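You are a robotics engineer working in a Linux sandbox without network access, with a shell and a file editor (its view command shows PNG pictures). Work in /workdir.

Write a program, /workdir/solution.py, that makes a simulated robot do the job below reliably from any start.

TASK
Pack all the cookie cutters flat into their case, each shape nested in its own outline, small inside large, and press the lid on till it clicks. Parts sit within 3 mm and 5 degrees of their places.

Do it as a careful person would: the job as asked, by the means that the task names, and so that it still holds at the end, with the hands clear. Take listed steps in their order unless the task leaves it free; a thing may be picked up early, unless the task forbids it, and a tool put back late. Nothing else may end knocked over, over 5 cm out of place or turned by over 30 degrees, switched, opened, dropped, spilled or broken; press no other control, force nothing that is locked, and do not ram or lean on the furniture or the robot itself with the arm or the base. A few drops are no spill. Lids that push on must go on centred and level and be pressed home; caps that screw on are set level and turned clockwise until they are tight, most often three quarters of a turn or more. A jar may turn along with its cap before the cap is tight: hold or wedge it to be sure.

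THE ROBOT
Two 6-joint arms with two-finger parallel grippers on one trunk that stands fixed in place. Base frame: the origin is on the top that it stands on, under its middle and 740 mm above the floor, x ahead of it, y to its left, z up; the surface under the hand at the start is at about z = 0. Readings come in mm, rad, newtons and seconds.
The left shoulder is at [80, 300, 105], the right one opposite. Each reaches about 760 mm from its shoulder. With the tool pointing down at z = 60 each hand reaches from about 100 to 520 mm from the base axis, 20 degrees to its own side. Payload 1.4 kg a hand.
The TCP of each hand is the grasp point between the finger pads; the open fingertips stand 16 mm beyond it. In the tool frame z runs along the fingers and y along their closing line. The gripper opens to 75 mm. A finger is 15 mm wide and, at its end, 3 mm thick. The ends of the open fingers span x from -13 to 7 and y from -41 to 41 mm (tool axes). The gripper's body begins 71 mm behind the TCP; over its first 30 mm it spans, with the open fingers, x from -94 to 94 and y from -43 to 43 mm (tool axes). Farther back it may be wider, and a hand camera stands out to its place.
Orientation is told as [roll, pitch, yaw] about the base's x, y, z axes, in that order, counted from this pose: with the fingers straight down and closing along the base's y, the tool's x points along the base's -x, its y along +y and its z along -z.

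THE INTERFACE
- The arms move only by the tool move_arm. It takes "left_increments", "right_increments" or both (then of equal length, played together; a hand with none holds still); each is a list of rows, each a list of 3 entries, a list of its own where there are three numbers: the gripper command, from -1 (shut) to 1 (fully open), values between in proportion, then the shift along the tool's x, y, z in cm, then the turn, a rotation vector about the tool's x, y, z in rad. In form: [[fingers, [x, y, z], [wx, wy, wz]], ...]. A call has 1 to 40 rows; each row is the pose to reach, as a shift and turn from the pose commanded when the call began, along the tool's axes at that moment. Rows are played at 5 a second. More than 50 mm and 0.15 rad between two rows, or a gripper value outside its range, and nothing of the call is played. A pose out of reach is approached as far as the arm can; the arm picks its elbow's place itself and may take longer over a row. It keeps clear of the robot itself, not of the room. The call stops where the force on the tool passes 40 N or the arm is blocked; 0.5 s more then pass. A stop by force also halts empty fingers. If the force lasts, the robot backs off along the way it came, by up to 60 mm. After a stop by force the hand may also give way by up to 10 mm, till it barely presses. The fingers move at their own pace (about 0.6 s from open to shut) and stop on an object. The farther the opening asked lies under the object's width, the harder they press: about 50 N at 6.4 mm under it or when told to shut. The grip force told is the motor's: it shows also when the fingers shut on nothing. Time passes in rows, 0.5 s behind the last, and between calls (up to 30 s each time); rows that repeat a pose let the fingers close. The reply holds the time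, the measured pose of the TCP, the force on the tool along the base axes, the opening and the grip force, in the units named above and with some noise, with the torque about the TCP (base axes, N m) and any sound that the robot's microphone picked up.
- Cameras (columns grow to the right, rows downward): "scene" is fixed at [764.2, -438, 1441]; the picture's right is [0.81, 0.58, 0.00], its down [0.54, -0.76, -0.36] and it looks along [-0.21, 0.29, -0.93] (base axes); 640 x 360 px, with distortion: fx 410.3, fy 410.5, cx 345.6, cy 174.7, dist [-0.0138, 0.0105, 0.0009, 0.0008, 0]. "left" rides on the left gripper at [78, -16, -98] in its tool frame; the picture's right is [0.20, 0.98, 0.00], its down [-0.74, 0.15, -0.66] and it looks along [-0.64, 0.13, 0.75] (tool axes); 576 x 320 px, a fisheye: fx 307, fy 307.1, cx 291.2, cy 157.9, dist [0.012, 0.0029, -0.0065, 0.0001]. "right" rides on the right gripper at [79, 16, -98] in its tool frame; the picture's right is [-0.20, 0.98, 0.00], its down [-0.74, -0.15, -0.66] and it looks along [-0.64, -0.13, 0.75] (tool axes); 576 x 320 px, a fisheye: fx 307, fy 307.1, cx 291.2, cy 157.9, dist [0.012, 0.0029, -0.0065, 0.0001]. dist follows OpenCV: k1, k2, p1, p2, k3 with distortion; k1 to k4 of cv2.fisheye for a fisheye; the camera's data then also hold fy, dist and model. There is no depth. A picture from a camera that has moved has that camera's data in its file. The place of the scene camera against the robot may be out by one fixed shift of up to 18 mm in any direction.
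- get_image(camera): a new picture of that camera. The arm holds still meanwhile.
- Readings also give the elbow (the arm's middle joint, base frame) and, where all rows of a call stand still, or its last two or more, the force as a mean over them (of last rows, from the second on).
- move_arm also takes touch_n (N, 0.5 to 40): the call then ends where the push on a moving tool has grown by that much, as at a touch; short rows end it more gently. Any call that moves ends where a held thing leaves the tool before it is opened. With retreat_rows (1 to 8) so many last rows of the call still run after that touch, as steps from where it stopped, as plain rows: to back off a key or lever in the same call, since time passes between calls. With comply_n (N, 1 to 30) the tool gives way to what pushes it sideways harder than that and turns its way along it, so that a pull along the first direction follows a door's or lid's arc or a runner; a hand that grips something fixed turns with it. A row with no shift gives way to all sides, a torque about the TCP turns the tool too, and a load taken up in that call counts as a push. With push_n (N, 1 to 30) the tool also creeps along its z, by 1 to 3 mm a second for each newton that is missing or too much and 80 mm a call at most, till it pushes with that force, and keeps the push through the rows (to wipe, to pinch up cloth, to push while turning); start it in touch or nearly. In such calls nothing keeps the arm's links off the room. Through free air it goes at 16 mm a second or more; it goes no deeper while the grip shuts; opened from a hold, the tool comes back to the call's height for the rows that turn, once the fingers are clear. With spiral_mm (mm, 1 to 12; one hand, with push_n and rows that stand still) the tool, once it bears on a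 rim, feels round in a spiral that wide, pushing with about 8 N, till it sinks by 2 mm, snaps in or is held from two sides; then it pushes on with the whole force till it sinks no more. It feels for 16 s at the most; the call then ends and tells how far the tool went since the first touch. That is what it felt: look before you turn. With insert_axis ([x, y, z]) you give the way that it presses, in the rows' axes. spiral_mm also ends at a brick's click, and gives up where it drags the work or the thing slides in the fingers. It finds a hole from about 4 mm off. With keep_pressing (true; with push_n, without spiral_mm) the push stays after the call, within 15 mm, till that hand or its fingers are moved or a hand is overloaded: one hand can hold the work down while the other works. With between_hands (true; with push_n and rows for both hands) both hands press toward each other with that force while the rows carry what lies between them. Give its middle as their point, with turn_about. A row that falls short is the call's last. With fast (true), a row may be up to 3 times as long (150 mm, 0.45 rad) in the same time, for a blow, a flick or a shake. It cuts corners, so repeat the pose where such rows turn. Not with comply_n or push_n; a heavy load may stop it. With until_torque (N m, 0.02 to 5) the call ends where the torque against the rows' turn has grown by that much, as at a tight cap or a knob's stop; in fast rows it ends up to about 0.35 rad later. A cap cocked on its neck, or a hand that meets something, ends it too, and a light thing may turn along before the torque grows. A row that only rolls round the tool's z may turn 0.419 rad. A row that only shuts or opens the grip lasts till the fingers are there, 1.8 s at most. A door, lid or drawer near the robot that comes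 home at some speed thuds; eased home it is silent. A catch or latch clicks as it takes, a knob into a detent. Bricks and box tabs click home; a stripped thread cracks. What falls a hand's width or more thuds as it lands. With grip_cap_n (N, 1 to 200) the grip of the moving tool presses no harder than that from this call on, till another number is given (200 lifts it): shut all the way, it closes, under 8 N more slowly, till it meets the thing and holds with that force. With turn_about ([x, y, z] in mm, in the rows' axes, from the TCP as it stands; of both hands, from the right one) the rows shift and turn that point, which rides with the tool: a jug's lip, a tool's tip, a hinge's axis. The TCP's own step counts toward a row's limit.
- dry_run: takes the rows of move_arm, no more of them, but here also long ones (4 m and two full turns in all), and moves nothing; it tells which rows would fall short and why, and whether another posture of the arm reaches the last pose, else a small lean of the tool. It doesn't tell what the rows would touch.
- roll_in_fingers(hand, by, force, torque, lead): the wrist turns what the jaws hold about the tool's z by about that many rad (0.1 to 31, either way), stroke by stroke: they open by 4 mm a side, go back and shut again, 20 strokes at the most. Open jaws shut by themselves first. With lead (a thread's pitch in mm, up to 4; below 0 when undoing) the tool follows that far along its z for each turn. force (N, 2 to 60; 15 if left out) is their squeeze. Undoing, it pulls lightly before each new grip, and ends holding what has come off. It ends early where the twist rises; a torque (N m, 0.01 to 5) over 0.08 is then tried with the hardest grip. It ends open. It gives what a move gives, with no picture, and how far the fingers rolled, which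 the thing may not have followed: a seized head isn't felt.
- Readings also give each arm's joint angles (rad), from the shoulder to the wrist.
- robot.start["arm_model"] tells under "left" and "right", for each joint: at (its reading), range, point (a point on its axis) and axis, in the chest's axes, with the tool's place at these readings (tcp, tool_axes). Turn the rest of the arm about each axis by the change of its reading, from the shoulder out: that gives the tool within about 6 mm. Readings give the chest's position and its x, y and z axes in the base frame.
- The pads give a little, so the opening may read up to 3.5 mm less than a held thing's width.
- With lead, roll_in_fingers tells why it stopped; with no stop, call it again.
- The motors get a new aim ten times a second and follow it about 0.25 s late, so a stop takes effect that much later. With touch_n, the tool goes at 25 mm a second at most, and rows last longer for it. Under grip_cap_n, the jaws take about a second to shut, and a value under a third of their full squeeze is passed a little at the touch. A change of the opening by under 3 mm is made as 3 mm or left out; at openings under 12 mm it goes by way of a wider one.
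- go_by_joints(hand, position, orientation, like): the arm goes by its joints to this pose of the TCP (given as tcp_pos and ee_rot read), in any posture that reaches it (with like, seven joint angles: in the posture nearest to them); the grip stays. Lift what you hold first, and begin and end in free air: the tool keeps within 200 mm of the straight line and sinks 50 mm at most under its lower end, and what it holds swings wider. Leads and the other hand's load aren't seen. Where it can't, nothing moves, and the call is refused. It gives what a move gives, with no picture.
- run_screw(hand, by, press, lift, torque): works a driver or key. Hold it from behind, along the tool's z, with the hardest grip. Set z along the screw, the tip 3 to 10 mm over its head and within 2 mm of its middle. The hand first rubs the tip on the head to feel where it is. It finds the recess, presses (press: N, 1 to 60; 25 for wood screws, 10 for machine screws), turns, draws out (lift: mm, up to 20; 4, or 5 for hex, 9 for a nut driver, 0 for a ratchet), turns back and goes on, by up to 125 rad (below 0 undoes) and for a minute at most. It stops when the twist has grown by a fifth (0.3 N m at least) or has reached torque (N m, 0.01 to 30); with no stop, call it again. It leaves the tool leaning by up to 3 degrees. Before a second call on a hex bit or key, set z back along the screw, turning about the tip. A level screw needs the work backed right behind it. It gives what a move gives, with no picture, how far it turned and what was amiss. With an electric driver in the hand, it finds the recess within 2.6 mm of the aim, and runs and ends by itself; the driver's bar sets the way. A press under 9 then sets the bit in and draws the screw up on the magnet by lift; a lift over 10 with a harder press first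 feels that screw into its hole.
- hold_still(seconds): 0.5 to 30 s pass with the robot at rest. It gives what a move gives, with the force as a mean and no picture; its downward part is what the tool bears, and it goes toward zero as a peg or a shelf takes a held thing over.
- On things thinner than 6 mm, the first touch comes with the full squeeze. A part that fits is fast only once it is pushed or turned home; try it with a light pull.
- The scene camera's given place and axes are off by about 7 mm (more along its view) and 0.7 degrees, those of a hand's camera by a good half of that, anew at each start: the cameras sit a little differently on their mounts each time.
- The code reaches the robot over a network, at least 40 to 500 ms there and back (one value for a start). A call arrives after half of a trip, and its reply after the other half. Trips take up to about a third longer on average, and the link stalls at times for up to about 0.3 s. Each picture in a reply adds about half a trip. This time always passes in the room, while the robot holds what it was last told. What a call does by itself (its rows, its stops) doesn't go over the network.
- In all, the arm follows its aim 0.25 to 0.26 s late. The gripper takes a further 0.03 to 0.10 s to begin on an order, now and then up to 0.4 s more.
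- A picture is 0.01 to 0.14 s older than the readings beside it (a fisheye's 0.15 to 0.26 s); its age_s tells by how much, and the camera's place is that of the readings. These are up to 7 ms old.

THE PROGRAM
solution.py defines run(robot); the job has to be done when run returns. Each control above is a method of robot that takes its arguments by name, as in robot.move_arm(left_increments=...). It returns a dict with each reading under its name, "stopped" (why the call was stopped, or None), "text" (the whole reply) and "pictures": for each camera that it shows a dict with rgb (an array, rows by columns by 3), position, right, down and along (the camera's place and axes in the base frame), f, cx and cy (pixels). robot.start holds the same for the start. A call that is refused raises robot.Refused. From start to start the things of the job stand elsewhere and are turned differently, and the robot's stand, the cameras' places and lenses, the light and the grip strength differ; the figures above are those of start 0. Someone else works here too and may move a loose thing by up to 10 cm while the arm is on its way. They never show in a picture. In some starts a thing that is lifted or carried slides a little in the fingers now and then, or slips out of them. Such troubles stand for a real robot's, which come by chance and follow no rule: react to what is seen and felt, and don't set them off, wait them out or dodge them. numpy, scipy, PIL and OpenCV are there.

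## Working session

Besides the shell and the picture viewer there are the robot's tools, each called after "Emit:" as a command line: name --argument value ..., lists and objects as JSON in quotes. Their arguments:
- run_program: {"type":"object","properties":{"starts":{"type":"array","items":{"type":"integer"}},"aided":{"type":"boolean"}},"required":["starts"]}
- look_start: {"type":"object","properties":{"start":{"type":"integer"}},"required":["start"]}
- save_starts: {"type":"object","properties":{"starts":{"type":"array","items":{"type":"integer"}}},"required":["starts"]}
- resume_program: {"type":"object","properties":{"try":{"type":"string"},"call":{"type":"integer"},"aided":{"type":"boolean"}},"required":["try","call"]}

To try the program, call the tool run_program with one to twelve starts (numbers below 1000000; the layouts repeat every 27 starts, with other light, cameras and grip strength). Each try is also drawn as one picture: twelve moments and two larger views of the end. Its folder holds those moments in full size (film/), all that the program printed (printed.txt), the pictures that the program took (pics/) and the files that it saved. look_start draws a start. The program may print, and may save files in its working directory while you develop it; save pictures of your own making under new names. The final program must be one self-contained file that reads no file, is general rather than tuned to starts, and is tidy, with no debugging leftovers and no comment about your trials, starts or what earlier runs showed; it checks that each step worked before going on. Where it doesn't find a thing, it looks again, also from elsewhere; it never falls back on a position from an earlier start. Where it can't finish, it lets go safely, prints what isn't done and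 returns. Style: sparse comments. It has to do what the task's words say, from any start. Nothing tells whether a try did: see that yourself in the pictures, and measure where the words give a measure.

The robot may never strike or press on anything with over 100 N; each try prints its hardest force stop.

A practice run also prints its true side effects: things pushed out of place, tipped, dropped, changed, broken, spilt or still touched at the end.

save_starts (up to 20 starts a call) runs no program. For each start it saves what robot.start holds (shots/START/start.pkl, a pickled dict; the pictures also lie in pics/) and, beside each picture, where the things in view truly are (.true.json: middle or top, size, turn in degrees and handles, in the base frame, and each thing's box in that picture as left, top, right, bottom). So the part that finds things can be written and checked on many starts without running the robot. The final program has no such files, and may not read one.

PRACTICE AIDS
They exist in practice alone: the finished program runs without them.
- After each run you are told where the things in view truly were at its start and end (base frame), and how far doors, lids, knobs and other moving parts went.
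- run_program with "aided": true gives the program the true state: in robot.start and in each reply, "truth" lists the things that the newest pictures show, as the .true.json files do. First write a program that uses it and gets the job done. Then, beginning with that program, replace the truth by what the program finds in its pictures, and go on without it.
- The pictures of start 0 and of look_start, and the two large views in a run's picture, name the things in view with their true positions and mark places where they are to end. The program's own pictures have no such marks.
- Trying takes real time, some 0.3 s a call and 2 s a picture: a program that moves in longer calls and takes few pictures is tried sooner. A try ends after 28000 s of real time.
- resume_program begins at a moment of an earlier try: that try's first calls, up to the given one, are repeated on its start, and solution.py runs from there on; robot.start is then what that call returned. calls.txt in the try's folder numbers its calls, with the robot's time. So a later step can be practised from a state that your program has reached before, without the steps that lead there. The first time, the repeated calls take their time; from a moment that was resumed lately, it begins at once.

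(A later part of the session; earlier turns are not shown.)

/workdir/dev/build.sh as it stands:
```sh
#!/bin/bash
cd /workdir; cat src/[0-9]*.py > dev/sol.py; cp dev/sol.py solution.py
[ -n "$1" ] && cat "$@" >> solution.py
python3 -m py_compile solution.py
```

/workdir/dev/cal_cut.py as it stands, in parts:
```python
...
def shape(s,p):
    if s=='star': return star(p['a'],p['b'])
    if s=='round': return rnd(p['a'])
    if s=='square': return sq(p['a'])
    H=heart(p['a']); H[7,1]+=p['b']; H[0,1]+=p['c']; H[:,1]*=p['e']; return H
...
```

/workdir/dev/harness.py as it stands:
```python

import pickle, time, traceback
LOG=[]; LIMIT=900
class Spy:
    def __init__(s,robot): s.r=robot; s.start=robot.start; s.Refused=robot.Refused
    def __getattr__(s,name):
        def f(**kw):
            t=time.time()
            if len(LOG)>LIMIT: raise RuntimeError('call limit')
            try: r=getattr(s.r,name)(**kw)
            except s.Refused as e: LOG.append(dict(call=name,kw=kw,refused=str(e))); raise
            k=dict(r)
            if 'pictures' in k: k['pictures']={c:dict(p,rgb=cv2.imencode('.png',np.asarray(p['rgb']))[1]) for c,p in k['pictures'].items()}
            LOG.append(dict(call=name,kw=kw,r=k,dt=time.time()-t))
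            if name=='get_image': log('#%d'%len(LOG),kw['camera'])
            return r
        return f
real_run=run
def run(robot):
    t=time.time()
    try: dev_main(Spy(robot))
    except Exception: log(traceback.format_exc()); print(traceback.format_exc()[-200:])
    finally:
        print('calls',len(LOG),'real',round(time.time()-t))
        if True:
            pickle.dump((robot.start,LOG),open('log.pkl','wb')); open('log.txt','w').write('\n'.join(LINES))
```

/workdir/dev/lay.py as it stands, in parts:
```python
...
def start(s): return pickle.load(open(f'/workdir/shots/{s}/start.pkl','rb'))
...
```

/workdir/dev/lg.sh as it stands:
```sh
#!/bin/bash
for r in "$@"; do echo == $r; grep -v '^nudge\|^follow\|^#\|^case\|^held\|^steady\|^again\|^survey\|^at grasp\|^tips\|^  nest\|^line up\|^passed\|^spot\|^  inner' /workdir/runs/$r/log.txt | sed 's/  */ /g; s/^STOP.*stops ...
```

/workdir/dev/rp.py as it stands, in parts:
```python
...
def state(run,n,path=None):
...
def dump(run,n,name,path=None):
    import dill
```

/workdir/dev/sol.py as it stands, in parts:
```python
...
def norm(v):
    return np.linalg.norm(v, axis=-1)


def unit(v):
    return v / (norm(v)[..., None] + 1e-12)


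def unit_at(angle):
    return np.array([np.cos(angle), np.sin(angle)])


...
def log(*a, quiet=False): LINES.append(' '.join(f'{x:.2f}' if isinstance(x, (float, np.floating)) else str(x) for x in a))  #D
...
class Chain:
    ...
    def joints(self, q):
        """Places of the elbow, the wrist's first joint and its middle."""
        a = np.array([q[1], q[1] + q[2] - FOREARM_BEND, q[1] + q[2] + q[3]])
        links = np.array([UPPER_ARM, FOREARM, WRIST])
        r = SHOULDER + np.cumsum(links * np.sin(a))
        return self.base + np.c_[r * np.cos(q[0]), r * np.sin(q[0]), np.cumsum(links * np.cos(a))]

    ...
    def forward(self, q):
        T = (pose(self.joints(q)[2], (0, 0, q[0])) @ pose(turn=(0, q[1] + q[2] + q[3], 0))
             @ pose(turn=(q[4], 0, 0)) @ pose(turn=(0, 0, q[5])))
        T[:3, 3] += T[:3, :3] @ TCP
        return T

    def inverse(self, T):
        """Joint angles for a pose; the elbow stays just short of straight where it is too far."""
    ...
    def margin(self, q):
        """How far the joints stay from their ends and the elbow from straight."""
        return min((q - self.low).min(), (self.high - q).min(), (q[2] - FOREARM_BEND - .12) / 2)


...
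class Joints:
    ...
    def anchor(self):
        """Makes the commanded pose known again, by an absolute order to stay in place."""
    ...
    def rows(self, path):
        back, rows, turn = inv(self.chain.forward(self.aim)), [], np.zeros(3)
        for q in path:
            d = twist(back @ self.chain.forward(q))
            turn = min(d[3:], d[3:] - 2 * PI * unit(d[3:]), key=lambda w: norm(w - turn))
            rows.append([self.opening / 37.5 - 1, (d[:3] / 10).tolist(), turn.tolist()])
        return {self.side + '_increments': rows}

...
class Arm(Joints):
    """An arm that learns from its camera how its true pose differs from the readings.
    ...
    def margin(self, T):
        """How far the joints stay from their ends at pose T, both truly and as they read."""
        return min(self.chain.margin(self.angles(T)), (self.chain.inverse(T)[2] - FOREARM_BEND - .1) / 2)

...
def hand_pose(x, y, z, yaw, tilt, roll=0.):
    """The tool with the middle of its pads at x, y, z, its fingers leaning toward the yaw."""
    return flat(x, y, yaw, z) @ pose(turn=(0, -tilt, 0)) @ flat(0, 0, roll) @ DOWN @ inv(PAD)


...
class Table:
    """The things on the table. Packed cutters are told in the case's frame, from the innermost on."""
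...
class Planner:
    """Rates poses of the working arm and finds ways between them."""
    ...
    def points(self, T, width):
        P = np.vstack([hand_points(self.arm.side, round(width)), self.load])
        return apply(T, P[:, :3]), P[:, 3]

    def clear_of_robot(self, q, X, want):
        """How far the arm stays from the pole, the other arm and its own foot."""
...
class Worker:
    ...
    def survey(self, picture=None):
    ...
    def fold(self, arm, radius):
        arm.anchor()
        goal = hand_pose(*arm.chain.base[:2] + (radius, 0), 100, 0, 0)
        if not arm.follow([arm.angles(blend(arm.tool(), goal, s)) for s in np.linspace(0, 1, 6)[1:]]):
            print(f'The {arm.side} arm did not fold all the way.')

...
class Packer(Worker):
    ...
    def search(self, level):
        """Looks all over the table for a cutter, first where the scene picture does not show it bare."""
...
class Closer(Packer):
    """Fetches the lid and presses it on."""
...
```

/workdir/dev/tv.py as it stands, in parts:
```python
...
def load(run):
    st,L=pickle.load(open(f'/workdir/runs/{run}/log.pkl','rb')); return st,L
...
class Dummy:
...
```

```bash
cd /workdir; python3 - <<'E'
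import pickle
for run in ('038_start59','038_start69'):
    st,L=pickle.load(open(f'runs/{run}/log.pkl','rb')); k=0
    for n,e in enumerate(L):
        if e['call']=='dry_run' and 'short' in e['r']['text']:
            k+=1
            if k%9==1: print(n+1,len(list(e['kw'].values())[0]),e['r']['text'][:700],'\n',{k:v for k,v in e['r'].items() if k!='text'})
    print([e['r']['text'] for e in L if e['call']=='dry_run'][0])
E
dev/lg.sh 038_start69 | grep -v '^tip' | tail -42 | head -24
```

```text
22 14 right hand would fall short: row 14 (row 14: the arm would meet the robot's body; short by 15.0 mm and 0.14 rad; no clear posture reaches the last pose from here; it does with the tool turned by [-0.262, -0.052, 0.017] rad about the base axes) 
 {'stopped': None, 'right hand would fall short': "row 14 (row 14: the arm would meet the robot's body; short by 15.0 mm and 0.14 rad; no clear posture reaches the last pose from here; it does with the tool turned by [-0.262, -0.052, 0.017] rad about the base axes)", 'truth': [{'name': 'large star cutter', 'centre': [104.0, 96.0, 11.0], 'size': [61.0, 58.0, 22.0], 'yaw': -38.0, 'tilt': 0, 'foot_top_z': [0.0, 22.0]}, {'name': 'medium star cutter', 'centre': [197.0, 108.0, 11.0], 'size': [49.0, 47.0, 22.0], 'yaw': -48.0, 'tilt': 0, 'foot_top_z': [0.0, 22.0]}, {'name': 'small star cutter', 'centre': [428.0, 202.0, 11.0], 'size': [37.0, 35.0, 22.0], 'yaw': -29.0, 'tilt': 0, 'foot_top_z': [0.0, 22.0]}, {'name': 'large heart cutter', 'centre': [293.0, -328.0, 11.0], 'size': [59.0, 54.0, 22.0], 'yaw': 124.0, 'tilt': 0, 'foot_top_z': [0.0, 22.0]}, {'name': 'medium heart cutter', 'centre': [220.0, 12.0, 11.0], 'size': [52.0, 45.0, 22.0], 'yaw': 4.0, 'tilt': 0, 'foot_top_z': [0.0, 22.0]}, {'name': 'small heart cutter', 'centre': [535.0, -23.0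, 11.0], 'size': [44.0, 37.0, 22.0], 'yaw': -62.0, 'tilt': 0, 'foot_top_z': [0.0, 22.0]}, {'name': 'large round cutter', 'centre': [380.0, -513.0, 11.0], 'size': [60.0, 60.0, 22.0], 'yaw': 33.0, 'tilt': 0, 'foot_top_z': [0.0, 22.0]}, {'name': 'medium round cutter', 'centre': [214.0, -285.0, 11.0], 'size': [53.0, 53.0, 22.0], 'yaw': -39.0, 'tilt': 0, 'foot_top_z': [0.0, 22.0]}, {'name': 'small round cutter', 'centre': [544.0, -289.0, 11.0], 'size': [46.0, 46.0, 22.0], 'yaw': -28.0, 'tilt': 0, 'foot_top_z': [0.0, 22.0]}, {'name': 'tiny round cutter', 'centre': [146.0, -239.0, 11.0], 'size': [39.0, 39.0, 22.0], 'yaw': -107.0, 'tilt': 0, 'foot_top_z': [0.0, 22.0]}, {'name': 'large square cutter', 'centre': [598.0, -428.0, 11.0], 'size': [51.0, 51.0, 22.0], 'yaw': -106.0, 'tilt': 0, 'foot_top_z': [0.0, 22.0]}, {'name': 'medium square cutter', 'centre': [60.0, -142.0, 11.0], 'size': [44.0, 44.0, 22.0], 'yaw': 44.0, 'tilt': 0, 'foot_top_z': [0.0, 22.0]}, {'name': 'small square cutter', 'centre': [457.0, 77.0, 11.0], 'size': [37.0, 37.0, 22.0], 'yaw': 118.0, 'tilt': 0, 'foot_top_z': [0.0, 22.0]}, {'name': 'cutter case lid', 'centre': [721.0, -90.0, 21.0], 'size': [200.0, 200.0, 42.0], 'yaw': 75.0, 'tilt': 0, 'foot_top_z': [0.0, 42.0], 'handles': [[721.0, -90.0, 35.0]]}, {'name': 'cookie cutter case', 'centre': [368.0, -127.0, 18.0], 'size': [192.0, 192.0, 35.0], 'yaw': -45.0, 'tilt': 0, 'foot_top_z': [0.0, 35.0]}], 'pictures': {}}
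579 16 right hand would fall short: row 1, 2, 3, 4, 5, 6 (row 1: the arm would meet the other arm; short by 26.0 mm and 0.017 rad; another posture of the arm reaches the last pose) 
 {'stopped': None, 'right hand would fall short': 'row 1, 2, 3, 4, 5, 6 (row 1: the arm would meet the other arm; short by 26.0 mm and 0.017 rad; another posture of the arm reaches the last pose)', 'truth': [{'name': 'large star cutter', 'centre': [104.0, 96.0, 11.0], 'size': [61.0, 58.0, 22.0], 'yaw': -38.0, 'tilt': 0, 'foot_top_z': [0.0, 22.0]}, {'name': 'medium star cutter', 'centre': [197.0, 108.0, 11.0], 'size': [49.0, 47.0, 22.0], 'yaw': -48.0, 'tilt': 0, 'foot_top_z': [0.0, 22.0]}, {'name': 'small star cutter', 'centre': [287.0, 39.0, 14.0], 'size': [37.0, 35.0, 22.0], 'yaw': -145.0, 'tilt': 90, 'foot_top_z': [-11.0, 39.0]}, {'name': 'large heart cutter', 'centre': [293.0, -328.0, 11.0], 'size': [59.0, 54.0, 22.0], 'yaw': 124.0, 'tilt': 0, 'foot_top_z': [0.0, 22.0]}, {'name': 'medium heart cutter', 'centre': [227.0, 30.0, 11.0], 'size': [52.0, 45.0, 22.0], 'yaw': 3.0, 'tilt': 0, 'foot_top_z': [0.0, 22.0]}, {'name': 'small heart cutter', 'centre': [432.0, -128.0, 19.0], 'size': [44.0, 37.0, 22.0], 'yaw': -45.0, 'tilt': 0, 'foot_top_z': [8.0, 30.0]}, {'name': 'large round cutter', 'centre': [380.0, -513.0, 11.0], 'size': [60.0, 60.0, 22.0], 'yaw': 33.0, 'tilt': 0, 'foot_top_z': [0.0, 22.0]}, {'name': 'medium round cutter', 'centre': [426.0, -368.0, 11.0], 'size': [53.0, 53.0, 22.0], 'yaw': -46.0, 'tilt': 0, 'foot_top_z': [0.0, 22.0]}, {'name': 'small round cutter', 'centre': [304.0, -128.0, 19.0], 'size': [46.0, 46.0, 22.0], 'yaw': -67.0, 'tilt': 0, 'foot_top_z': [8.0, 30.0]}, {'name': 'tiny round cutter', 'centre': [304.0, -127.0, 19.0], 'size': [39.0, 39.0, 22.0], 'yaw': -156.0, 'tilt':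 0, 'foot_top_z': [8.0, 30.0]}, {'name': 'large square cutter', 'centre': [598.0, -428.0, 11.0], 'size': [51.0, 51.0, 22.0], 'yaw': -106.0, 'tilt': 0, 'foot_top_z': [0.0, 22.0]}, {'name': 'medium square cutter', 'centre': [60.0, -142.0, 11.0], 'size': [44.0, 44.0, 22.0], 'yaw': 44.0, 'tilt': 0, 'foot_top_z': [0.0, 22.0]}, {'name': 'small square cutter', 'centre': [368.0, -191.0, 19.0], 'size': [37.0, 37.0, 22.0], 'yaw': 44.0, 'tilt': 0, 'foot_top_z': [8.0, 30.0]}, {'name': 'cutter case lid', 'centre': [721.0, -90.0, 21.0], 'size': [200.0, 200.0, 42.0], 'yaw': 75.0, 'tilt': 0, 'foot_top_z': [0.0, 42.0], 'handles': [[721.0, -90.0, 35.0]]}], 'pictures': {}}
588 31 right hand would fall short: row 2, 3, 4, 5, 6, 7, 8, 9, 10, 11, 12, 13, 14, 15, 16, 17, 18, 19, 20, 21, 22, 23, 24, 25 (row 2: the arm would meet the other arm; short by 21.0 mm and 0.07 rad; another posture of the arm reaches the last pose) 
 {'stopped': None, 'right hand would fall short': 'row 2, 3, 4, 5, 6, 7, 8, 9, 10, 11, 12, 13, 14, 15, 16, 17, 18, 19, 20, 21, 22, 23, 24, 25 (row 2: the arm would meet the other arm; short by 21.0 mm and 0.07 rad; another posture of the arm reaches the last pose)', 'truth': [{'name': 'large star cutter', 'centre': [104.0, 96.0, 11.0], 'size': [61.0, 58.0, 22.0], 'yaw': -38.0, 'tilt': 0, 'foot_top_z': [0.0, 22.0]}, {'name': 'medium star cutter', 'centre': [197.0, 108.0, 11.0], 'size': [49.0, 47.0, 22.0], 'yaw': -48.0, 'tilt': 0, 'foot_top_z': [0.0, 22.0]}, {'name': 'small star cutter', 'centre': [287.0, 39.0, 14.0], 'size': [37.0, 35.0, 22.0], 'yaw': -145.0, 'tilt': 90, 'foot_top_z': [-11.0, 39.0]}, {'name': 'large heart cutter', 'centre': [293.0, -328.0, 11.0], 'size': [59.0, 54.0, 22.0], 'yaw': 124.0, 'tilt': 0, 'foot_top_z': [0.0, 22.0]}, {'name': 'medium heart cutter', 'centre':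 [227.0, 30.0, 11.0], 'size': [52.0, 45.0, 22.0], 'yaw': 3.0, 'tilt': 0, 'foot_top_z': [0.0, 22.0]}, {'name': 'small heart cutter', 'centre': [432.0, -128.0, 19.0], 'size': [44.0, 37.0, 22.0], 'yaw': -45.0, 'tilt': 0, 'foot_top_z': [8.0, 30.0]}, {'name': 'large round cutter', 'centre': [380.0, -513.0, 11.0], 'size': [60.0, 60.0, 22.0], 'yaw': 33.0, 'tilt': 0, 'foot_top_z': [0.0, 22.0]}, {'name': 'medium round cutter', 'centre': [426.0, -368.0, 11.0], 'size': [53.0, 53.0, 22.0], 'yaw': -46.0, 'tilt': 0, 'foot_top_z': [0.0, 22.0]}, {'name': 'small round cutter', 'centre': [304.0, -128.0, 19.0], 'size': [46.0, 46.0, 22.0], 'yaw': -67.0, 'tilt': 0, 'foot_top_z': [8.0, 30.0]}, {'name': 'tiny round cutter', 'centre': [304.0, -127.0, 19.0], 'size': [39.0, 39.0, 22.0], 'yaw': -156.0, 'tilt': 0, 'foot_top_z': [8.0, 30.0]}, {'name': 'large square cutter', 'centre': [598.0, -428.0, 11.0], 'size': [51.0, 51.0, 22.0], 'yaw': -106.0, 'tilt': 0, 'foot_top_z': [0.0, 22.0]}, {'name': 'medium square cutter', 'centre': [60.0, -142.0, 11.0], 'size': [44.0, 44.0, 22.0], 'yaw': 44.0, 'tilt': 0, 'foot_top_z': [0.0, 22.0]}, {'name': 'small square cutter', 'centre': [368.0, -191.0, 19.0], 'size': [37.0, 37.0, 22.0], 'yaw': 44.0, 'tilt': 0, 'foot_top_z': [8.0, 30.0]}, {'name': 'cutter case lid', 'centre': [721.0, -90.0, 21.0], 'size': [200.0, 200.0, 42.0], 'yaw': 75.0, 'tilt': 0, 'foot_top_z': [0.0, 42.0], 'handles': [[721.0, -90.0, 35.0]]}], 'pictures': {}}
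779 6 right hand would fall short: row 5, 6 (row 5: the arm would meet the other arm; short by 40.0 mm and 0.087 rad; another posture of the arm reaches the last pose) 
 {'stopped': None, 'right hand would fall short': 'row 5, 6 (row 5: the arm would meet the other arm; short by 40.0 mm and 0.087 rad; another posture of the arm reaches the last pose)', 'truth': [{'name': 'large star cutter', 'centre': [104.0, 96.0, 11.0], 'size': [61.0, 58.0, 22.0], 'yaw': -38.0, 'tilt': 0, 'foot_top_z': [0.0, 22.0]}, {'name': 'medium star cutter', 'centre': [197.0, 108.0, 11.0], 'size': [49.0, 47.0, 22.0], 'yaw': -48.0, 'tilt': 0, 'foot_top_z': [0.0, 22.0]}, {'name': 'small star cutter', 'centre': [287.0, 39.0, 14.0], 'size': [37.0, 35.0, 22.0], 'yaw': -145.0, 'tilt': 90, 'foot_top_z': [-11.0, 39.0]}, {'name': 'large heart cutter', 'centre': [293.0, -328.0, 11.0], 'size': [59.0, 54.0, 22.0], 'yaw': 124.0, 'tilt': 0, 'foot_top_z': [0.0, 22.0]}, {'name': 'medium heart cutter', 'centre': [227.0, 30.0, 11.0], 'size': [52.0, 45.0, 22.0], 'yaw': 3.0, 'tilt': 0, 'foot_top_z': [0.0, 22.0]}, {'name': 'small heart cutter', 'centre': [432.0, -128.0, 19.0], 'size': [44.0, 37.0, 22.0], 'yaw': -45.0, 'tilt': 0, 'foot_top_z': [8.0, 30.0]}, {'name': 'large round cutter', 'centre': [380.0, -513.0, 11.0], 'size': [60.0, 60.0, 22.0], 'yaw': 33.0, 'tilt': 0, 'foot_top_z': [0.0, 22.0]}, {'name': 'medium round cutter', 'centre': [426.0, -368.0, 11.0], 'size': [53.0, 53.0, 22.0], 'yaw': -46.0, 'tilt': 0, 'foot_top_z': [0.0, 22.0]}, {'name': 'small round cutter', 'centre': [304.0, -128.0, 19.0], 'size': [46.0, 46.0, 22.0], 'yaw': -67.0, 'tilt': 0, 'foot_top_z': [8.0, 30.0]}, {'name': 'tiny round cutter', 'centre': [304.0, -127.0, 19.0], 'size': [39.0, 39.0, 22.0], 'yaw': -156.0, 'tilt': 0, 'foot_top_z': [8.0,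 30.0]}, {'name': 'large square cutter', 'centre': [598.0, -428.0, 11.0], 'size': [51.0, 51.0, 22.0], 'yaw': -106.0, 'tilt': 0, 'foot_top_z': [0.0, 22.0]}, {'name': 'medium square cutter', 'centre': [60.0, -142.0, 11.0], 'size': [44.0, 44.0, 22.0], 'yaw': 44.0, 'tilt': 0, 'foot_top_z': [0.0, 22.0]}, {'name': 'small square cutter', 'centre': [368.0, -191.0, 19.0], 'size': [37.0, 37.0, 22.0], 'yaw': 44.0, 'tilt': 0, 'foot_top_z': [8.0, 30.0]}, {'name': 'cutter case lid', 'centre': [721.0, -90.0, 21.0], 'size': [200.0, 200.0, 42.0], 'yaw': 75.0, 'tilt': 0, 'foot_top_z': [0.0, 42.0], 'handles': [[721.0, -90.0, 35.0]]}, {'name': 'cookie cutter case', 'centre': [368.0, -127.0, 18.0], 'size': [192.0, 192.0, 35.0], 'yaw': -45.0, 'tilt': 0, 'foot_top_z': [0.0, 35.0]}], 'pictures': {}}
1237 14 right hand would fall short: row 14 (row 14: the arm would meet the other arm; short by 28.0 mm and 0.035 rad; another posture of the arm reaches the last pose) 
 {'stopped': None, 'right hand would fall short': 'row 14 (row 14: the arm would meet the other arm; short by 28.0 mm and 0.035 rad; another posture of the arm reaches the last pose)', 'truth': [{'name': 'large star cutter', 'centre': [104.0, 96.0, 11.0], 'size': [61.0, 58.0, 22.0], 'yaw': -38.0, 'tilt': 0, 'foot_top_z': [0.0, 22.0]}, {'name': 'medium star cutter', 'centre': [197.0, 108.0, 11.0], 'size': [49.0, 47.0, 22.0], 'yaw': -48.0, 'tilt': 0, 'foot_top_z': [0.0, 22.0]}, {'name': 'small star cutter', 'centre': [287.0, 39.0, 14.0], 'size': [37.0, 35.0, 22.0], 'yaw': -145.0, 'tilt': 90, 'foot_top_z': [-11.0, 39.0]}, {'name': 'large heart cutter', 'centre': [293.0, -328.0, 11.0], 'size': [59.0, 54.0, 22.0], 'yaw': 124.0, 'tilt': 0, 'foot_top_z': [0.0, 22.0]}, {'name': 'medium heart cutter', 'centre': [227.0, 30.0, 11.0], 'size': [52.0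, 45.0, 22.0], 'yaw': 3.0, 'tilt': 0, 'foot_top_z': [0.0, 22.0]}, {'name': 'small heart cutter', 'centre': [432.0, -128.0, 19.0], 'size': [44.0, 37.0, 22.0], 'yaw': -45.0, 'tilt': 0, 'foot_top_z': [8.0, 30.0]}, {'name': 'large round cutter', 'centre': [380.0, -513.0, 11.0], 'size': [60.0, 60.0, 22.0], 'yaw': 33.0, 'tilt': 0, 'foot_top_z': [0.0, 22.0]}, {'name': 'medium round cutter', 'centre': [426.0, -368.0, 11.0], 'size': [53.0, 53.0, 22.0], 'yaw': -46.0, 'tilt': 0, 'foot_top_z': [0.0, 22.0]}, {'name': 'small round cutter', 'centre': [304.0, -128.0, 19.0], 'size': [46.0, 46.0, 22.0], 'yaw': -67.0, 'tilt': 0, 'foot_top_z': [8.0, 30.0]}, {'name': 'tiny round cutter', 'centre': [304.0, -127.0, 19.0], 'size': [39.0, 39.0, 22.0], 'yaw': -156.0, 'tilt': 0, 'foot_top_z': [8.0, 30.0]}, {'name': 'large square cutter', 'centre': [598.0, -428.0, 11.0], 'size': [51.0, 51.0, 22.0], 'yaw': -106.0, 'tilt': 0, 'foot_top_z': [0.0, 22.0]}, {'name': 'medium square cutter', 'centre': [60.0, -142.0, 11.0], 'size': [44.0, 44.0, 22.0], 'yaw': 44.0, 'tilt': 0, 'foot_top_z': [0.0, 22.0]}, {'name': 'small square cutter', 'centre': [368.0, -191.0, 19.0], 'size': [37.0, 37.0, 22.0], 'yaw': 44.0, 'tilt': 0, 'foot_top_z': [8.0, 30.0]}, {'name': 'cutter case lid', 'centre': [721.0, -90.0, 21.0], 'size': [200.0, 200.0, 42.0], 'yaw': 75.0, 'tilt': 0, 'foot_top_z': [0.0, 42.0], 'handles': [[721.0, -90.0, 35.0]]}, {'name': 'cookie cutter case', 'centre': [368.0, -127.0, 18.0], 'size': [192.0, 192.0, 35.0], 'yaw': -45.0, 'tilt': 0, 'foot_top_z': [0.0, 35.0]}], 'pictures': {}}
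every row is in reach
32 13 right hand would fall short: row 10, 11, 12, 13 (row 10: the arm would meet the robot's body; short by 7.0 mm and 0.0 rad; no clear posture reaches the last pose from here; it does with the tool turned by [0.14, 0.506, -0.017] rad about the base axes) 
 {'stopped': None, 'right hand would fall short': "row 10, 11, 12, 13 (row 10: the arm would meet the robot's body; short by 7.0 mm and 0.0 rad; no clear posture reaches the last pose from here; it does with the tool turned by [0.14, 0.506, -0.017] rad about the base axes)", 'truth': [{'name': 'large star cutter', 'centre': [547.0, -532.0, 11.0], 'size': [61.0, 58.0, 22.0], 'yaw': 31.0, 'tilt': 0, 'foot_top_z': [0.0, 22.0]}, {'name': 'medium star cutter', 'centre': [315.0, -512.0, 11.0], 'size': [49.0, 47.0, 22.0], 'yaw': 141.0, 'tilt': 0, 'foot_top_z': [0.0, 22.0]}, {'name': 'small star cutter', 'centre': [333.0, -126.0, 11.0], 'size': [37.0, 35.0, 22.0], 'yaw': -75.0, 'tilt': 0, 'foot_top_z': [0.0, 22.0]}, {'name': 'large heart cutter', 'centre': [109.0, -92.0, 11.0], 'size': [59.0, 54.0, 22.0], 'yaw': -140.0, 'tilt': 0, 'foot_top_z': [0.0, 22.0]}, {'name': 'medium heart cutter', 'centre': [647.0, -440.0, 11.0], 'size': [52.0, 45.0, 22.0], 'yaw': -88.0, 'tilt': 0, 'foot_top_z': [0.0, 22.0]}, {'name': 'small heart cutter', 'centre': [130.0, -206.0, 11.0], 'size': [44.0, 37.0, 22.0], 'yaw': 59.0, 'tilt': 0, 'foot_top_z': [0.0, 22.0]}, {'name': 'large round cutter', 'centre': [101.0, 117.0, 11.0], 'size': [60.0, 60.0, 22.0], 'yaw': -3.0, 'tilt': 0, 'foot_top_z': [0.0, 22.0]}, {'name': 'medium round cutter', 'centre': [395.0, -390.0, 11.0], 'size': [53.0, 53.0, 22.0], 'yaw': -76.0, 'tilt': 0, 'foot_top_z': [0.0, 22.0]}, {'name': 'small round cutter', 'centre': [206.0, -487.0, 11.0], 'size': [46.0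, 46.0, 22.0], 'yaw': -4.0, 'tilt': 0, 'foot_top_z': [0.0, 22.0]}, {'name': 'tiny round cutter', 'centre': [534.0, -390.0, 11.0], 'size': [39.0, 39.0, 22.0], 'yaw': -166.0, 'tilt': 0, 'foot_top_z': [0.0, 22.0]}, {'name': 'large square cutter', 'centre': [224.0, -76.0, 11.0], 'size': [51.0, 51.0, 22.0], 'yaw': -24.0, 'tilt': 0, 'foot_top_z': [0.0, 22.0]}, {'name': 'medium square cutter', 'centre': [395.0, -181.0, 11.0], 'size': [44.0, 44.0, 22.0], 'yaw': -111.0, 'tilt': 0, 'foot_top_z': [0.0, 22.0]}, {'name': 'small square cutter', 'centre': [382.0, -550.0, 11.0], 'size': [37.0, 37.0, 22.0], 'yaw': -7.0, 'tilt': 0, 'foot_top_z': [0.0, 22.0]}, {'name': 'cutter case lid', 'centre': [-120.0, -189.0, 21.0], 'size': [200.0, 200.0, 42.0], 'yaw': -111.0, 'tilt': 0, 'foot_top_z': [0.0, 42.0], 'handles': [[-120.0, -189.0, 35.0]]}, {'name': 'cookie cutter case', 'centre': [269.0, -297.0, 18.0], 'size': [192.0, 192.0, 35.0], 'yaw': 135.0, 'tilt': 0, 'foot_top_z': [0.0, 35.0]}], 'pictures': {}}
101 37 right hand would fall short: row 26 (row 26: the arm would meet the robot's body; short by 16.0 mm and 0.087 rad; another posture of the arm reaches the last pose) 
 {'stopped': None, 'right hand would fall short': "row 26 (row 26: the arm would meet the robot's body; short by 16.0 mm and 0.087 rad; another posture of the arm reaches the last pose)", 'truth': [{'name': 'large star cutter', 'centre': [547.0, -532.0, 11.0], 'size': [61.0, 58.0, 22.0], 'yaw': 31.0, 'tilt': 0, 'foot_top_z': [0.0, 22.0]}, {'name': 'medium star cutter', 'centre': [315.0, -512.0, 11.0], 'size': [49.0, 47.0, 22.0], 'yaw': 141.0, 'tilt': 0, 'foot_top_z': [0.0, 22.0]}, {'name': 'small star cutter', 'centre': [333.0, -126.0, 11.0], 'size': [37.0, 35.0, 22.0], 'yaw': -75.0, 'tilt': 0, 'foot_top_z': [0.0, 22.0]}, {'name':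 'large heart cutter', 'centre': [109.0, -92.0, 11.0], 'size': [59.0, 54.0, 22.0], 'yaw': -140.0, 'tilt': 0, 'foot_top_z': [0.0, 22.0]}, {'name': 'medium heart cutter', 'centre': [647.0, -440.0, 11.0], 'size': [52.0, 45.0, 22.0], 'yaw': -88.0, 'tilt': 0, 'foot_top_z': [0.0, 22.0]}, {'name': 'small heart cutter', 'centre': [130.0, -206.0, 11.0], 'size': [44.0, 37.0, 22.0], 'yaw': 59.0, 'tilt': 0, 'foot_top_z': [0.0, 22.0]}, {'name': 'large round cutter', 'centre': [101.0, 117.0, 11.0], 'size': [60.0, 60.0, 22.0], 'yaw': -3.0, 'tilt': 0, 'foot_top_z': [0.0, 22.0]}, {'name': 'medium round cutter', 'centre': [395.0, -390.0, 11.0], 'size': [53.0, 53.0, 22.0], 'yaw': -76.0, 'tilt': 0, 'foot_top_z': [0.0, 22.0]}, {'name': 'small round cutter', 'centre': [206.0, -487.0, 11.0], 'size': [46.0, 46.0, 22.0], 'yaw': -4.0, 'tilt': 0, 'foot_top_z': [0.0, 22.0]}, {'name': 'tiny round cutter', 'centre': [534.0, -390.0, 11.0], 'size': [39.0, 39.0, 22.0], 'yaw': -166.0, 'tilt': 0, 'foot_top_z': [0.0, 22.0]}, {'name': 'large square cutter', 'centre': [224.0, -76.0, 11.0], 'size': [51.0, 51.0, 22.0], 'yaw': -24.0, 'tilt': 0, 'foot_top_z': [0.0, 22.0]}, {'name': 'medium square cutter', 'centre': [395.0, -181.0, 11.0], 'size': [44.0, 44.0, 22.0], 'yaw': -111.0, 'tilt': 0, 'foot_top_z': [0.0, 22.0]}, {'name': 'small square cutter', 'centre': [382.0, -550.0, 11.0], 'size': [37.0, 37.0, 22.0], 'yaw': -7.0, 'tilt': 0, 'foot_top_z': [0.0, 22.0]}, {'name': 'cutter case lid', 'centre': [-120.0, -189.0, 21.0], 'size': [200.0, 200.0, 42.0], 'yaw': -111.0, 'tilt': 0, 'foot_top_z': [0.0, 42.0], 'handles': [[-120.0, -189.0, 35.0]]}], 'pictures': {}}
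every row is in reach
take medium round cutter 53.34 52.30 [-0.1 0.4 -1.2]
CHECK medium round cutter 0.95 0.97 [-0.3 -0. ] [ -0.5 0.1 -1. -10.8 11.5]
pick medium square cutter [ 376. -186. -0.1] cost 0.90 q [ 437.6 421.5 1694.1 943. -32.7 -750.6] tilt 0.00 60.00
take medium square cutter 44.00 43.30 [-0.1 -0.2 -0.9]
CHECK medium square cutter 0.88 0.88 [ 0.4 -0.2] [ 0.5 -0.2 0.2 12.7 -3.5]
pick medium star cutter [ 292.2 -517.3 0.1] cost 0.90 q [-667.6 361.9 1775.8 919.6 -39.6 -599.7] tilt 0.00 59.86
take medium star cutter 43.86 44.50 [-0.4 0.3 -2.5]
CHECK medium star cutter 0.99 0.98 [-0.5 0.1] [-0.5 0.2 -0.3 -8.5 5.9]
pick medium heart cutter [ 626.9 -449.7 -0.1] cost 51.73 q [-178.2 954.2 888.6 652.5 300.5 475.7] tilt 0.64 60.76
take medium heart cutter 44.76 44.10 [-0.6 -0.6 -0.8]
aside [ 423. -412.] 1
put down [ 0.2 0.6 0.8 -4.7 0.7 1.9]
pick medium heart cutter [ 423.3 -411.4 0. ] cost 1.04 q [-331.8 632.9 1363.1 1059.1 -31.1 448.3] tilt 0.00 60.76
take medium heart cutter 44.76 44.10 [0.2 0.4 0.2]
CHECK medium heart cutter 0.97 0.96 [0.7 1.7] [ 0.9 1.6 -1.3 12.9 4.6]
pick large square cutter [206.5 -78.5 0.4] cost 0.89 q [1008.8 207.7 1971.6 871.2 -42.2 -137.7] tilt 0.00 67.00
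take large square cutter 51.00 50.30 [ 0. 0.5 -1.3]
CHECK large square cutter 0.94 0.94 [0.8 0.1] [ 0.7 0.1 0. -4.7 16.7]
CHECK large square cutter 0.68 0.77 [0.7 0.7] [ 0.6 1.4 0.2 29.9 22.3]
CHECK large square cutter 0.92 0.92 [0.6 1.1] [ 0.5 1.5 1.1 19. -0.8]
pick large round cutter [ 86.2 117.5 0.8] cost 0.96 q [1405.3 624.6 1350.1 1061.1 -46.1 1384.6] tilt 0.00 75.00
STOP : [89.0, -128.0, 319.0] right hand out of reach, approached as far as the arm can: row 1 (row 1: the arm would meet the robot's body; short by 6.
TROUBLE the arm was stopped
STOP : [89.0, -128.0, 319.0] right hand out of reach, approached as far as the arm can: row 1 (row 1: the arm would meet the robot's body; short by 14
```

```bash
cd /workdir; cat > dev/m6.py <<'E'
import re
LIMIT=5000
def dev_main(robot):
    job=Closer(robot); job.survey(robot.start['pictures']['scene'])
    for arm in (job.arm,job.idle): job.fold(arm,210 if arm.side=='right' else 175)
    arm,idle=job.idle,job.arm; arm.anchor(); arm.state[:9]=0
    plan=Planner(arm,idle,job.table); rng=np.random.default_rng(int(abs(robot.start['left_tcp_pos'][2])*1000)); out=[]
    base=arm.chain.base[:2]
    def clear(q):
        X,w=plan.points(arm.chain.forward(q),75); return plan.clear_of_robot(q,X,w)
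    while len(out)<500:
        kind=len(out)%4
        c=[np.array([0,0.]),base,np.array([60,300.])+rng.normal(size=2)*30,np.array([190,300.])+rng.normal(size=2)*30][kind]
        a=rng.uniform(*[(-2,1.4),(-1.5,1.7),(-2,0),(-2,0)][kind]); z=rng.choice([14,14,30,50,80,110,150]); tilt=rng.choice([0,0,0,-.3,-.15,.15,.3,.5]); roll=rng.uniform(-1.9,1.9); lean=rng.choice([0,0,.3,-.3])
        Q=[]
        for d in np.arange(300,20,-3):
            xy=c+d*unit_at(a); sw=np.arctan2(*(xy-base)[::-1])
            q=arm.chain.inverse(hand_pose(*xy,z,sw+lean,tilt,roll))
            if arm.chain.margin(q)<.01:
                if Q: break
                continue
            Q.append(q)
        if len(Q)<10: continue
        C=np.array([clear(q) for q in Q[::3]]).repeat(3)[:len(Q)]
        k=np.argmax(C<45)
        if C[k]>=45 or C[k]<15: continue
        Q=Q[k:k+33]
        q0=arm.aim; mid=arm.chain.inverse(hand_pose(*base+260*unit_at(min(Q[0][0],.8)),130,min(Q[0][0],.8),0,0))
        pre=[q0+(mid-q0)*s for s in (.3,.6,1)]+[mid+(Q[0]-mid)*s for s in (.3,.6,.85)]
        try: text=robot.dry_run(**arm.rows(pre+Q))['text']
        except robot.Refused as e: continue
        m=re.search(r'short: row ([\d, ]+)\((.*?);',text)
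        out.append((kind,np.array(Q),[int(v)-1-len(pre) for v in m.group(1).split(',')] if m else [],m.group(2) if m else ''))
        LOG.clear()
    pickle.dump((idle.q,out),open('bound.pkl','wb'))
E
dev/build.sh dev/harness.py dev/m6.py
```

```text
(no output)
```

Emit:
run_program --starts '[5,15]' --aided true

```text
start 5: the program ran to its end; ended at 214 s after 505 calls; force stops 0; side effects: none; picture: runs/039_start5/film.png
truly, at the start (base frame, mm): large star cutter middle [104.0, 96.0, 11.0], turned -38.0 degrees; medium star cutter middle [197.0, 108.0, 11.0], turned -48.0 degrees; small star cutter middle [428.0, 202.0, 11.0], turned -29.0 degrees; large heart cutter middle [293.0, -328.0, 11.0], turned 124.0 degrees; small heart cutter middle [535.0, -23.0, 11.0], turned -62.0 degrees; large round cutter middle [380.0, -513.0, 11.0], turned 33.0 degrees; medium round cutter middle [214.0, -285.0, 11.0], turned -39.0 degrees; small round cutter middle [544.0, -289.0, 11.0], turned -28.0 degrees; tiny round cutter middle [146.0, -239.0, 11.0], turned -107.0 degrees; large square cutter middle [598.0, -428.0, 11.0], turned -106.0 degrees; medium square cutter middle [60.0, -142.0, 11.0], turned 44.0 degrees; small square cutter middle [457.0, 77.0, 11.0], turned 118.0 degrees; cutter case lid middle [721.0, -90.0, 21.0], turned 75.0 degrees; cookie cutter case middle [368.0, -127.0, 18.0], turned -45.0 degrees
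truly, at the end (base frame, mm): large star cutter middle [104.0, 96.0, 11.0], turned -38.0 degrees; medium star cutter middle [197.0, 108.0, 11.0], turned -48.0 degrees; small star cutter middle [428.0, 202.0, 11.0], turned -29.0 degrees; large heart cutter middle [293.0, -328.0, 11.0], turned 124.0 degrees; medium heart cutter middle [220.0, 12.0, 11.0], turned 4.0 degrees; small heart cutter middle [535.0, -23.0, 11.0], turned -62.0 degrees; large round cutter middle [380.0, -513.0, 11.0], turned 33.0 degrees; medium round cutter middle [214.0, -285.0, 11.0], turned -39.0 degrees; small round cutter middle [544.0, -289.0, 11.0], turned -28.0 degrees; tiny round cutter middle [146.0, -239.0, 11.0], turned -107.0 degrees; large square cutter middle [598.0, -428.0, 11.0], turned -106.0 degrees; medium square cutter middle [60.0, -142.0, 11.0], turned 44.0 degrees; small square cutter middle [457.0, 77.0, 11.0], turned 118.0 degrees; cutter case lid middle [721.0, -90.0, 21.0], turned 75.0 degrees; cookie cutter case middle [368.0, -127.0, 18.0], turned -45.0 degrees
calls 0 real 237

start 15: the program ran to its end; ended at 52 s after 505 calls; force stops 0; side effects: none; picture: runs/039_start15/film.png
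truly, at the start (base frame, mm): large star cutter middle [547.0, -532.0, 11.0], turned 31.0 degrees; medium star cutter middle [315.0, -512.0, 11.0], turned 141.0 degrees; small star cutter middle [333.0, -126.0, 11.0], turned -75.0 degrees; large heart cutter middle [109.0, -92.0, 11.0], turned -140.0 degrees; medium heart cutter middle [647.0, -440.0, 11.0], turned -88.0 degrees; small heart cutter middle [130.0, -206.0, 11.0], turned 59.0 degrees; large round cutter middle [101.0, 117.0, 11.0], turned -3.0 degrees; medium round cutter middle [395.0, -390.0, 11.0], turned -76.0 degrees; small round cutter middle [206.0, -487.0, 11.0], turned -4.0 degrees; tiny round cutter middle [534.0, -390.0, 11.0], turned -166.0 degrees; large square cutter middle [224.0, -76.0, 11.0], turned -24.0 degrees; medium square cutter middle [395.0, -181.0, 11.0], turned -111.0 degrees; small square cutter middle [382.0, -550.0, 11.0], turned -7.0 degrees; cutter case lid middle [-120.0, -189.0, 21.0], turned -111.0 degrees; cookie cutter case middle [269.0, -297.0, 18.0], turned 135.0 degrees
truly, at the end (base frame, mm): large star cutter middle [547.0, -532.0, 11.0], turned 31.0 degrees; medium star cutter middle [315.0, -512.0, 11.0], turned 141.0 degrees; small star cutter middle [333.0, -126.0, 11.0], turned -75.0 degrees; large heart cutter middle [109.0, -92.0, 11.0], turned -140.0 degrees; medium heart cutter middle [647.0, -440.0, 11.0], turned -88.0 degrees; small heart cutter middle [130.0, -206.0, 11.0], turned 59.0 degrees; large round cutter middle [101.0, 117.0, 11.0], turned -3.0 degrees; medium round cutter middle [395.0, -390.0, 11.0], turned -76.0 degrees; small round cutter middle [206.0, -487.0, 11.0], turned -4.0 degrees; tiny round cutter middle [534.0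, -390.0, 11.0], turned -166.0 degrees; large square cutter middle [224.0, -76.0, 11.0], turned -24.0 degrees; medium square cutter middle [395.0, -181.0, 11.0], turned -111.0 degrees; small square cutter middle [382.0, -550.0, 11.0], turned -7.0 degrees; cutter case lid middle [-120.0, -189.0, 21.0], turned -111.0 degrees; cookie cutter case middle [269.0, -297.0, 18.0], turned 135.0 degrees
calls 0 real 130
```

```bash
cd /workdir/dev; cat > t81.py <<'E'
from sol import *
import pickle
from tv import Dummy
def data():
    D=[]
    for run in ('039_start5','039_start15'):
        st,_=pickle.load(open(f'../runs/{run}/log.pkl','rb')); iq,out=pickle.load(open(f'../runs/{run}/bound.pkl','rb'))
        for kind,Q,rows,why in out:
            if rows and min(rows)<0: 
                if 0 in rows: D.append((kind,None,Q[0],why,iq))
                continue
            if rows: k=rows[0]; D.append((kind,Q[k-1] if k else None,Q[k],why,iq))
            else: D.append((kind,Q[-1],None,why,iq))
    return st,D
if __name__=='__main__':
    st,D=data(); arm,idle=Arm(Dummy(st),'right'),Arm(Dummy(st),'left'); plan=Planner(arm,idle,Table())
    def clear(q):
        X,w=plan.points(arm.chain.forward(q),75); return plan.clear_of_robot(q,X,w)
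    import collections
    for kind in range(4):
        print(kind,collections.Counter((a is None,b is None,w[6:].split('meet')[-1]) for k,a,b,w,iq in D if k==kind))
        C=[]
        for k,a,b,w,iq in D:
            idle.q=iq
            if k==kind and a is not None and b is not None: C.append(clear(b))
        print('  ',len(C),np.percentile(C,[0,5,25,50,75,95,100]))
    for k,v in st['arm_model']['right'].items(): print(k,v)
E
python3 t81.py
```

```text
0 Counter({(False, False, " the robot's body"): 173, (False, True, ''): 47, (True, False, " the robot's body"): 18, (True, False, ' the other arm'): 10, (False, False, ' the other arm'): 1})
   174 [-27.35 -23.02 -14.9   -4.96   2.42  13.87  30.1 ]
1 Counter({(False, False, " the robot's body"): 210, (False, True, ''): 40})
   210 [-19.71  -5.73   0.72   6.21  11.32  16.65  33.47]
2 Counter({(False, True, ''): 103, (False, False, ' the other arm'): 98, (True, False, ' the other arm'): 30, (False, False, " the robot's body"): 15, (True, False, " the robot's body"): 4})
   113 [-24.3  -16.95   4.37  14.45  27.51  36.03  46.22]
3 Counter({(False, True, ''): 124, (False, False, ' the other arm'): 90, (True, False, ' the other arm'): 33, (False, False, " the robot's body"): 3})
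   93 [-44.1  -30.56  -9.55   3.86  23.06  36.56  40.89]
at [-1.02974, 0.0288, 0.0, 1.7949, 1.32575, 1.58284, -1.0184]
range [[-2.58309, 3.01942], [-1.53589, 2.05949], [0.0, 0.0], [0.03491, 3.05433], [-1.53589, 1.53589], [0.03491, 3.10669], [-2.05949, 2.05949]]
point [[60.0, -300.0, -40.9], [70.3, -317.1, 0.0], [70.3, -317.1, 0.0], [74.2, -323.6, 263.9], [204.1, -539.8, 260.7], [224.1, -573.2, 186.4], [203.3, -539.3, 151.4]]
axis [[0.0, 0.0, 1.0], [0.8572, 0.515, 0.0], [0.0, 0.0, 0.0], [0.8572, 0.515, 0.0], [0.8572, 0.515, 0.0], [-0.515, 0.8572, 0.0079], [-0.0144, 0.0005, -0.9999]]
slides [False, False, False, False, False, False, False]
tcp [157.4, -538.8, 21.1]
tool_axes [[-0.9998, 0.0114, 0.0144], [0.0114, 0.9999, 0.0003], [-0.0144, 0.0005, -0.9999]]
```

```bash
cd /workdir/dev; cat > t82.py <<'E'
from t81 import *
from scipy.optimize import least_squares
st,D=data(); arm,idle=Arm(Dummy(st),'right'),Arm(Dummy(st),'left'); ch=arm.chain
iq=D[0][4]
S=[]  # (q, sign, why): 0 boundary, +1 free, -1 blocked
for k,a,b,w,_ in D:
    who=1 if 'other' in w else 0
    if a is not None and b is not None: S.append(((a+b)/2,0,who,k))
    elif a is not None: S.append((a,1,who,k))
Q=np.array([s[0] for s in S]); sg=np.array([s[1] for s in S]); who=np.array([s[2] for s in S]); kind=np.array([s[3] for s in S])
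T=np.array([ch.forward(q) for q in Q]); J=np.array([ch.joints(q) for q in Q])
Ti,Ji=idle.chain.forward(iq),idle.chain.joints(iq)
# hand capsules in tool frame: (a,b,r)
def hand(p,side):
    m=np.array([1,side,1])
    caps=[]
    for s in (-1,1):
        caps.append(((p['fx'],s*p['fy'],p['fz']),(p['fx2'],s*p['fy2'],p['fz2']),p['fr']))
        caps.append(((p['bx0'],s*p['by'],p['bz']),(p['bx1'],s*p['by'],p['bz']),p['br']))
    caps.append((np.array((p['cx'],p['cy'],p['cz']))*m,np.array((p['cx2'],p['cy2'],p['cz2']))*m,p['cr']))
    caps.append(((-44,0,p['wz']),(-44,0,p['wz2']),p['wr']))
    return caps
P0=dict(fx=0,fy=38,fz=12,fx2=-25,fy2=48,fz2=-55,fr=10,bx0=-75,bx1=-5,by=22,bz=-86,br=22,cx=86,cy=17,cz=-107,cx2=20,cy2=5,cz2=-120,cr=22,wz=-120,wz2=-166,wr=40,
  link=40,fore=35,upper=35,pole=31,pole0=15,lean=.28,foot=42,footz=30,col=45,colz=110,px=36,py=100,pz=20,pm=5,other=20,sh=45,shz=105)
def balls(p,T,J,side,base):
    out=[]; s=np.linspace(0,1,6)[:,None]
    for a,b,r in hand(p,side):
        L=np.array(a,float)+s*(np.array(b,float)-a)
        X=np.einsum('...ij,kj->...ki',T[...,:3,:3],L)+T[...,None,:3,3]; out.append(np.concatenate([X,np.full(X.shape[:-1]+(1,),r)],-1))
    for a,b,r,n in ((J[...,1,:],J[...,2,:],p['link'],4),(J[...,0,:],J[...,1,:],p['fore'],9),(base+0*J[...,0,:],J[...,0,:],p['upper'],9)):
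        X=a[...,None,:]+np.linspace(0,1,n)[:,None]*(b-a)[...,None,:]; out.append(np.concatenate([X,np.full(X.shape[:-1]+(1,),r)],-1))
    return np.concatenate(out,-2)
def parts(p):
    B=balls(p,T,J,1,ch.base); I=balls(p,Ti,Ji,-1,idle.chain.base); X,R=B[...,:3],B[...,3]
    u=unit(np.array([-p['lean'],0,1])); d=X-[p['pole0'],0,0]; pole=norm(d-(d@u)[...,None]*u)-p['pole']-R
    def cyl(c,r,h):
        a,b=norm(X[...,:2]-c)-r,X[...,2]-h
        return np.hypot(np.maximum(a,0),np.maximum(b,0))+np.minimum(np.maximum(a,b),0)-R
    foot=cyl([p['pole0'],0],p['foot'],p['footz'])
    def box(c):
        a=np.dstack([np.abs(X[...,0]-c[0])-p['px'],np.abs(X[...,1]-c[1])-p['py'],X[...,2]-p['pz']]); return norm(np.maximum(a,0))+np.minimum(a.max(-1),0)-R-p['pm']
    n=36+4
    own=cyl(ch.base[:2],p['col'],p['colz'])[:,:n]; plate=box(ch.base)[:,:n]
    U=B[:,-9:]; upper=(norm(X[:,:36,None]-U[:,None,:,:3])-R[:,:36,None]-U[:,None,:,3]).min(-1)
    oc=cyl(idle.chain.base[:2],p['col'],p['colz']); op=box(idle.chain.base)
    oth=(norm(X[:,:,None]-I[:,:3])-R[...,None]-I[:,3]).min(-1)-p['other']
    return dict(pole=pole,foot=foot,own=own,plate=plate,oc=oc,op=op,oth=oth)
def clear(p):
    d=parts(p); return np.min([v.min(1) for v in d.values()],0)
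names=list(P0); x0=np.array([P0[k] for k in names],float); sc=np.array([.03 if k=='lean' else 15 for k in names])
def res(x):
    c=clear(dict(zip(names,x))); return np.r_[np.where(sg==0,c,np.minimum(c,0))/3,(x-x0)/sc]
if __name__=='__main__':
    r=least_squares(res,x0,loss='soft_l1',x_scale=sc,max_nfev=25,diff_step=None)
    p=dict(zip(names,r.x)); print({k:round(v,2 if k=='lean' else 0) for k,v in p.items()}); pickle.dump(p,open('/tmp/p.pkl','wb'))
    c=clear(p); d=parts(p); which=np.argmin([v.min(1) for v in d.values()],0)
    for j,k in enumerate(d):
        m=(which==j)&(sg==0)
        if m.any(): print(k,m.sum(),np.percentile(c[m],[0,5,25,50,75,95,100]).round(),np.bincount(d[k][m].argmin(1)//6),who[m].sum())
    print('free',np.sort(c[sg==1])[:10])
E
time python3 t82.py
```

```text
{'fx': np.float64(7.0), 'fy': np.float64(43.0), 'fz': np.float64(-8.0), 'fx2': np.float64(-72.0), 'fy2': np.float64(65.0), 'fz2': np.float64(-58.0), 'fr': np.float64(-3.0), 'bx0': np.float64(-117.0), 'bx1': np.float64(2.0), 'by': np.float64(55.0), 'bz': np.float64(-107.0), 'br': np.float64(-6.0), 'cx': np.float64(98.0), 'cy': np.float64(21.0), 'cz': np.float64(-106.0), 'cx2': np.float64(28.0), 'cy2': np.float64(20.0), 'cz2': np.float64(-56.0), 'cr': np.float64(-6.0), 'wz': np.float64(-90.0), 'wz2': np.float64(-168.0), 'wr': np.float64(4.0), 'link': np.float64(30.0), 'fore': np.float64(56.0), 'upper': np.float64(26.0), 'pole': np.float64(39.0), 'pole0': np.float64(23.0), 'lean': np.float64(0.38), 'foot': np.float64(36.0), 'footz': np.float64(79.0), 'col': np.float64(69.0), 'colz': np.float64(157.0), 'px': np.float64(49.0), 'py': np.float64(122.0), 'pz': np.float64(86.0), 'pm': np.float64(-6.0), 'other': np.float64(22.0), 'sh': np.float64(45.0), 'shz': np.float64(105.0)}
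pole 123 [-20. -13.  -3.  -0.   3.  11.  24.] [ 4  8 42 26 43] 0
foot 53 [-10.  -6.  -3.  -1.   3.  13.  15.] [ 5  0 45  0  3] 0
own 154 [-29. -10.  -2.   1.   5.  12.  20.] [32 15 37 14 55  0  1] 0
plate 56 [-13. -10.  -4.   0.   4.   8.  22.] [27  0 22  0  7] 0
oc 50 [-19. -17.  -5.  -2.   1.  17.  22.] [15 15 10  4  6] 44
op 13 [-3. -2. -2.  1.  9. 17. 21.] [ 2  0 10  0  1] 4
oth 141 [-15.  -6.  -2.   1.   8.  21.  28.] [ 6 38  9 61  2  4 10  0 11] 141
free [-16.32 -12.71 -10.74 -10.43 -10.38  -9.08  -8.57  -7.73  -7.62  -7.57]
real	1m52.349s
user	1m42.227s
sys	0m11.207s
```

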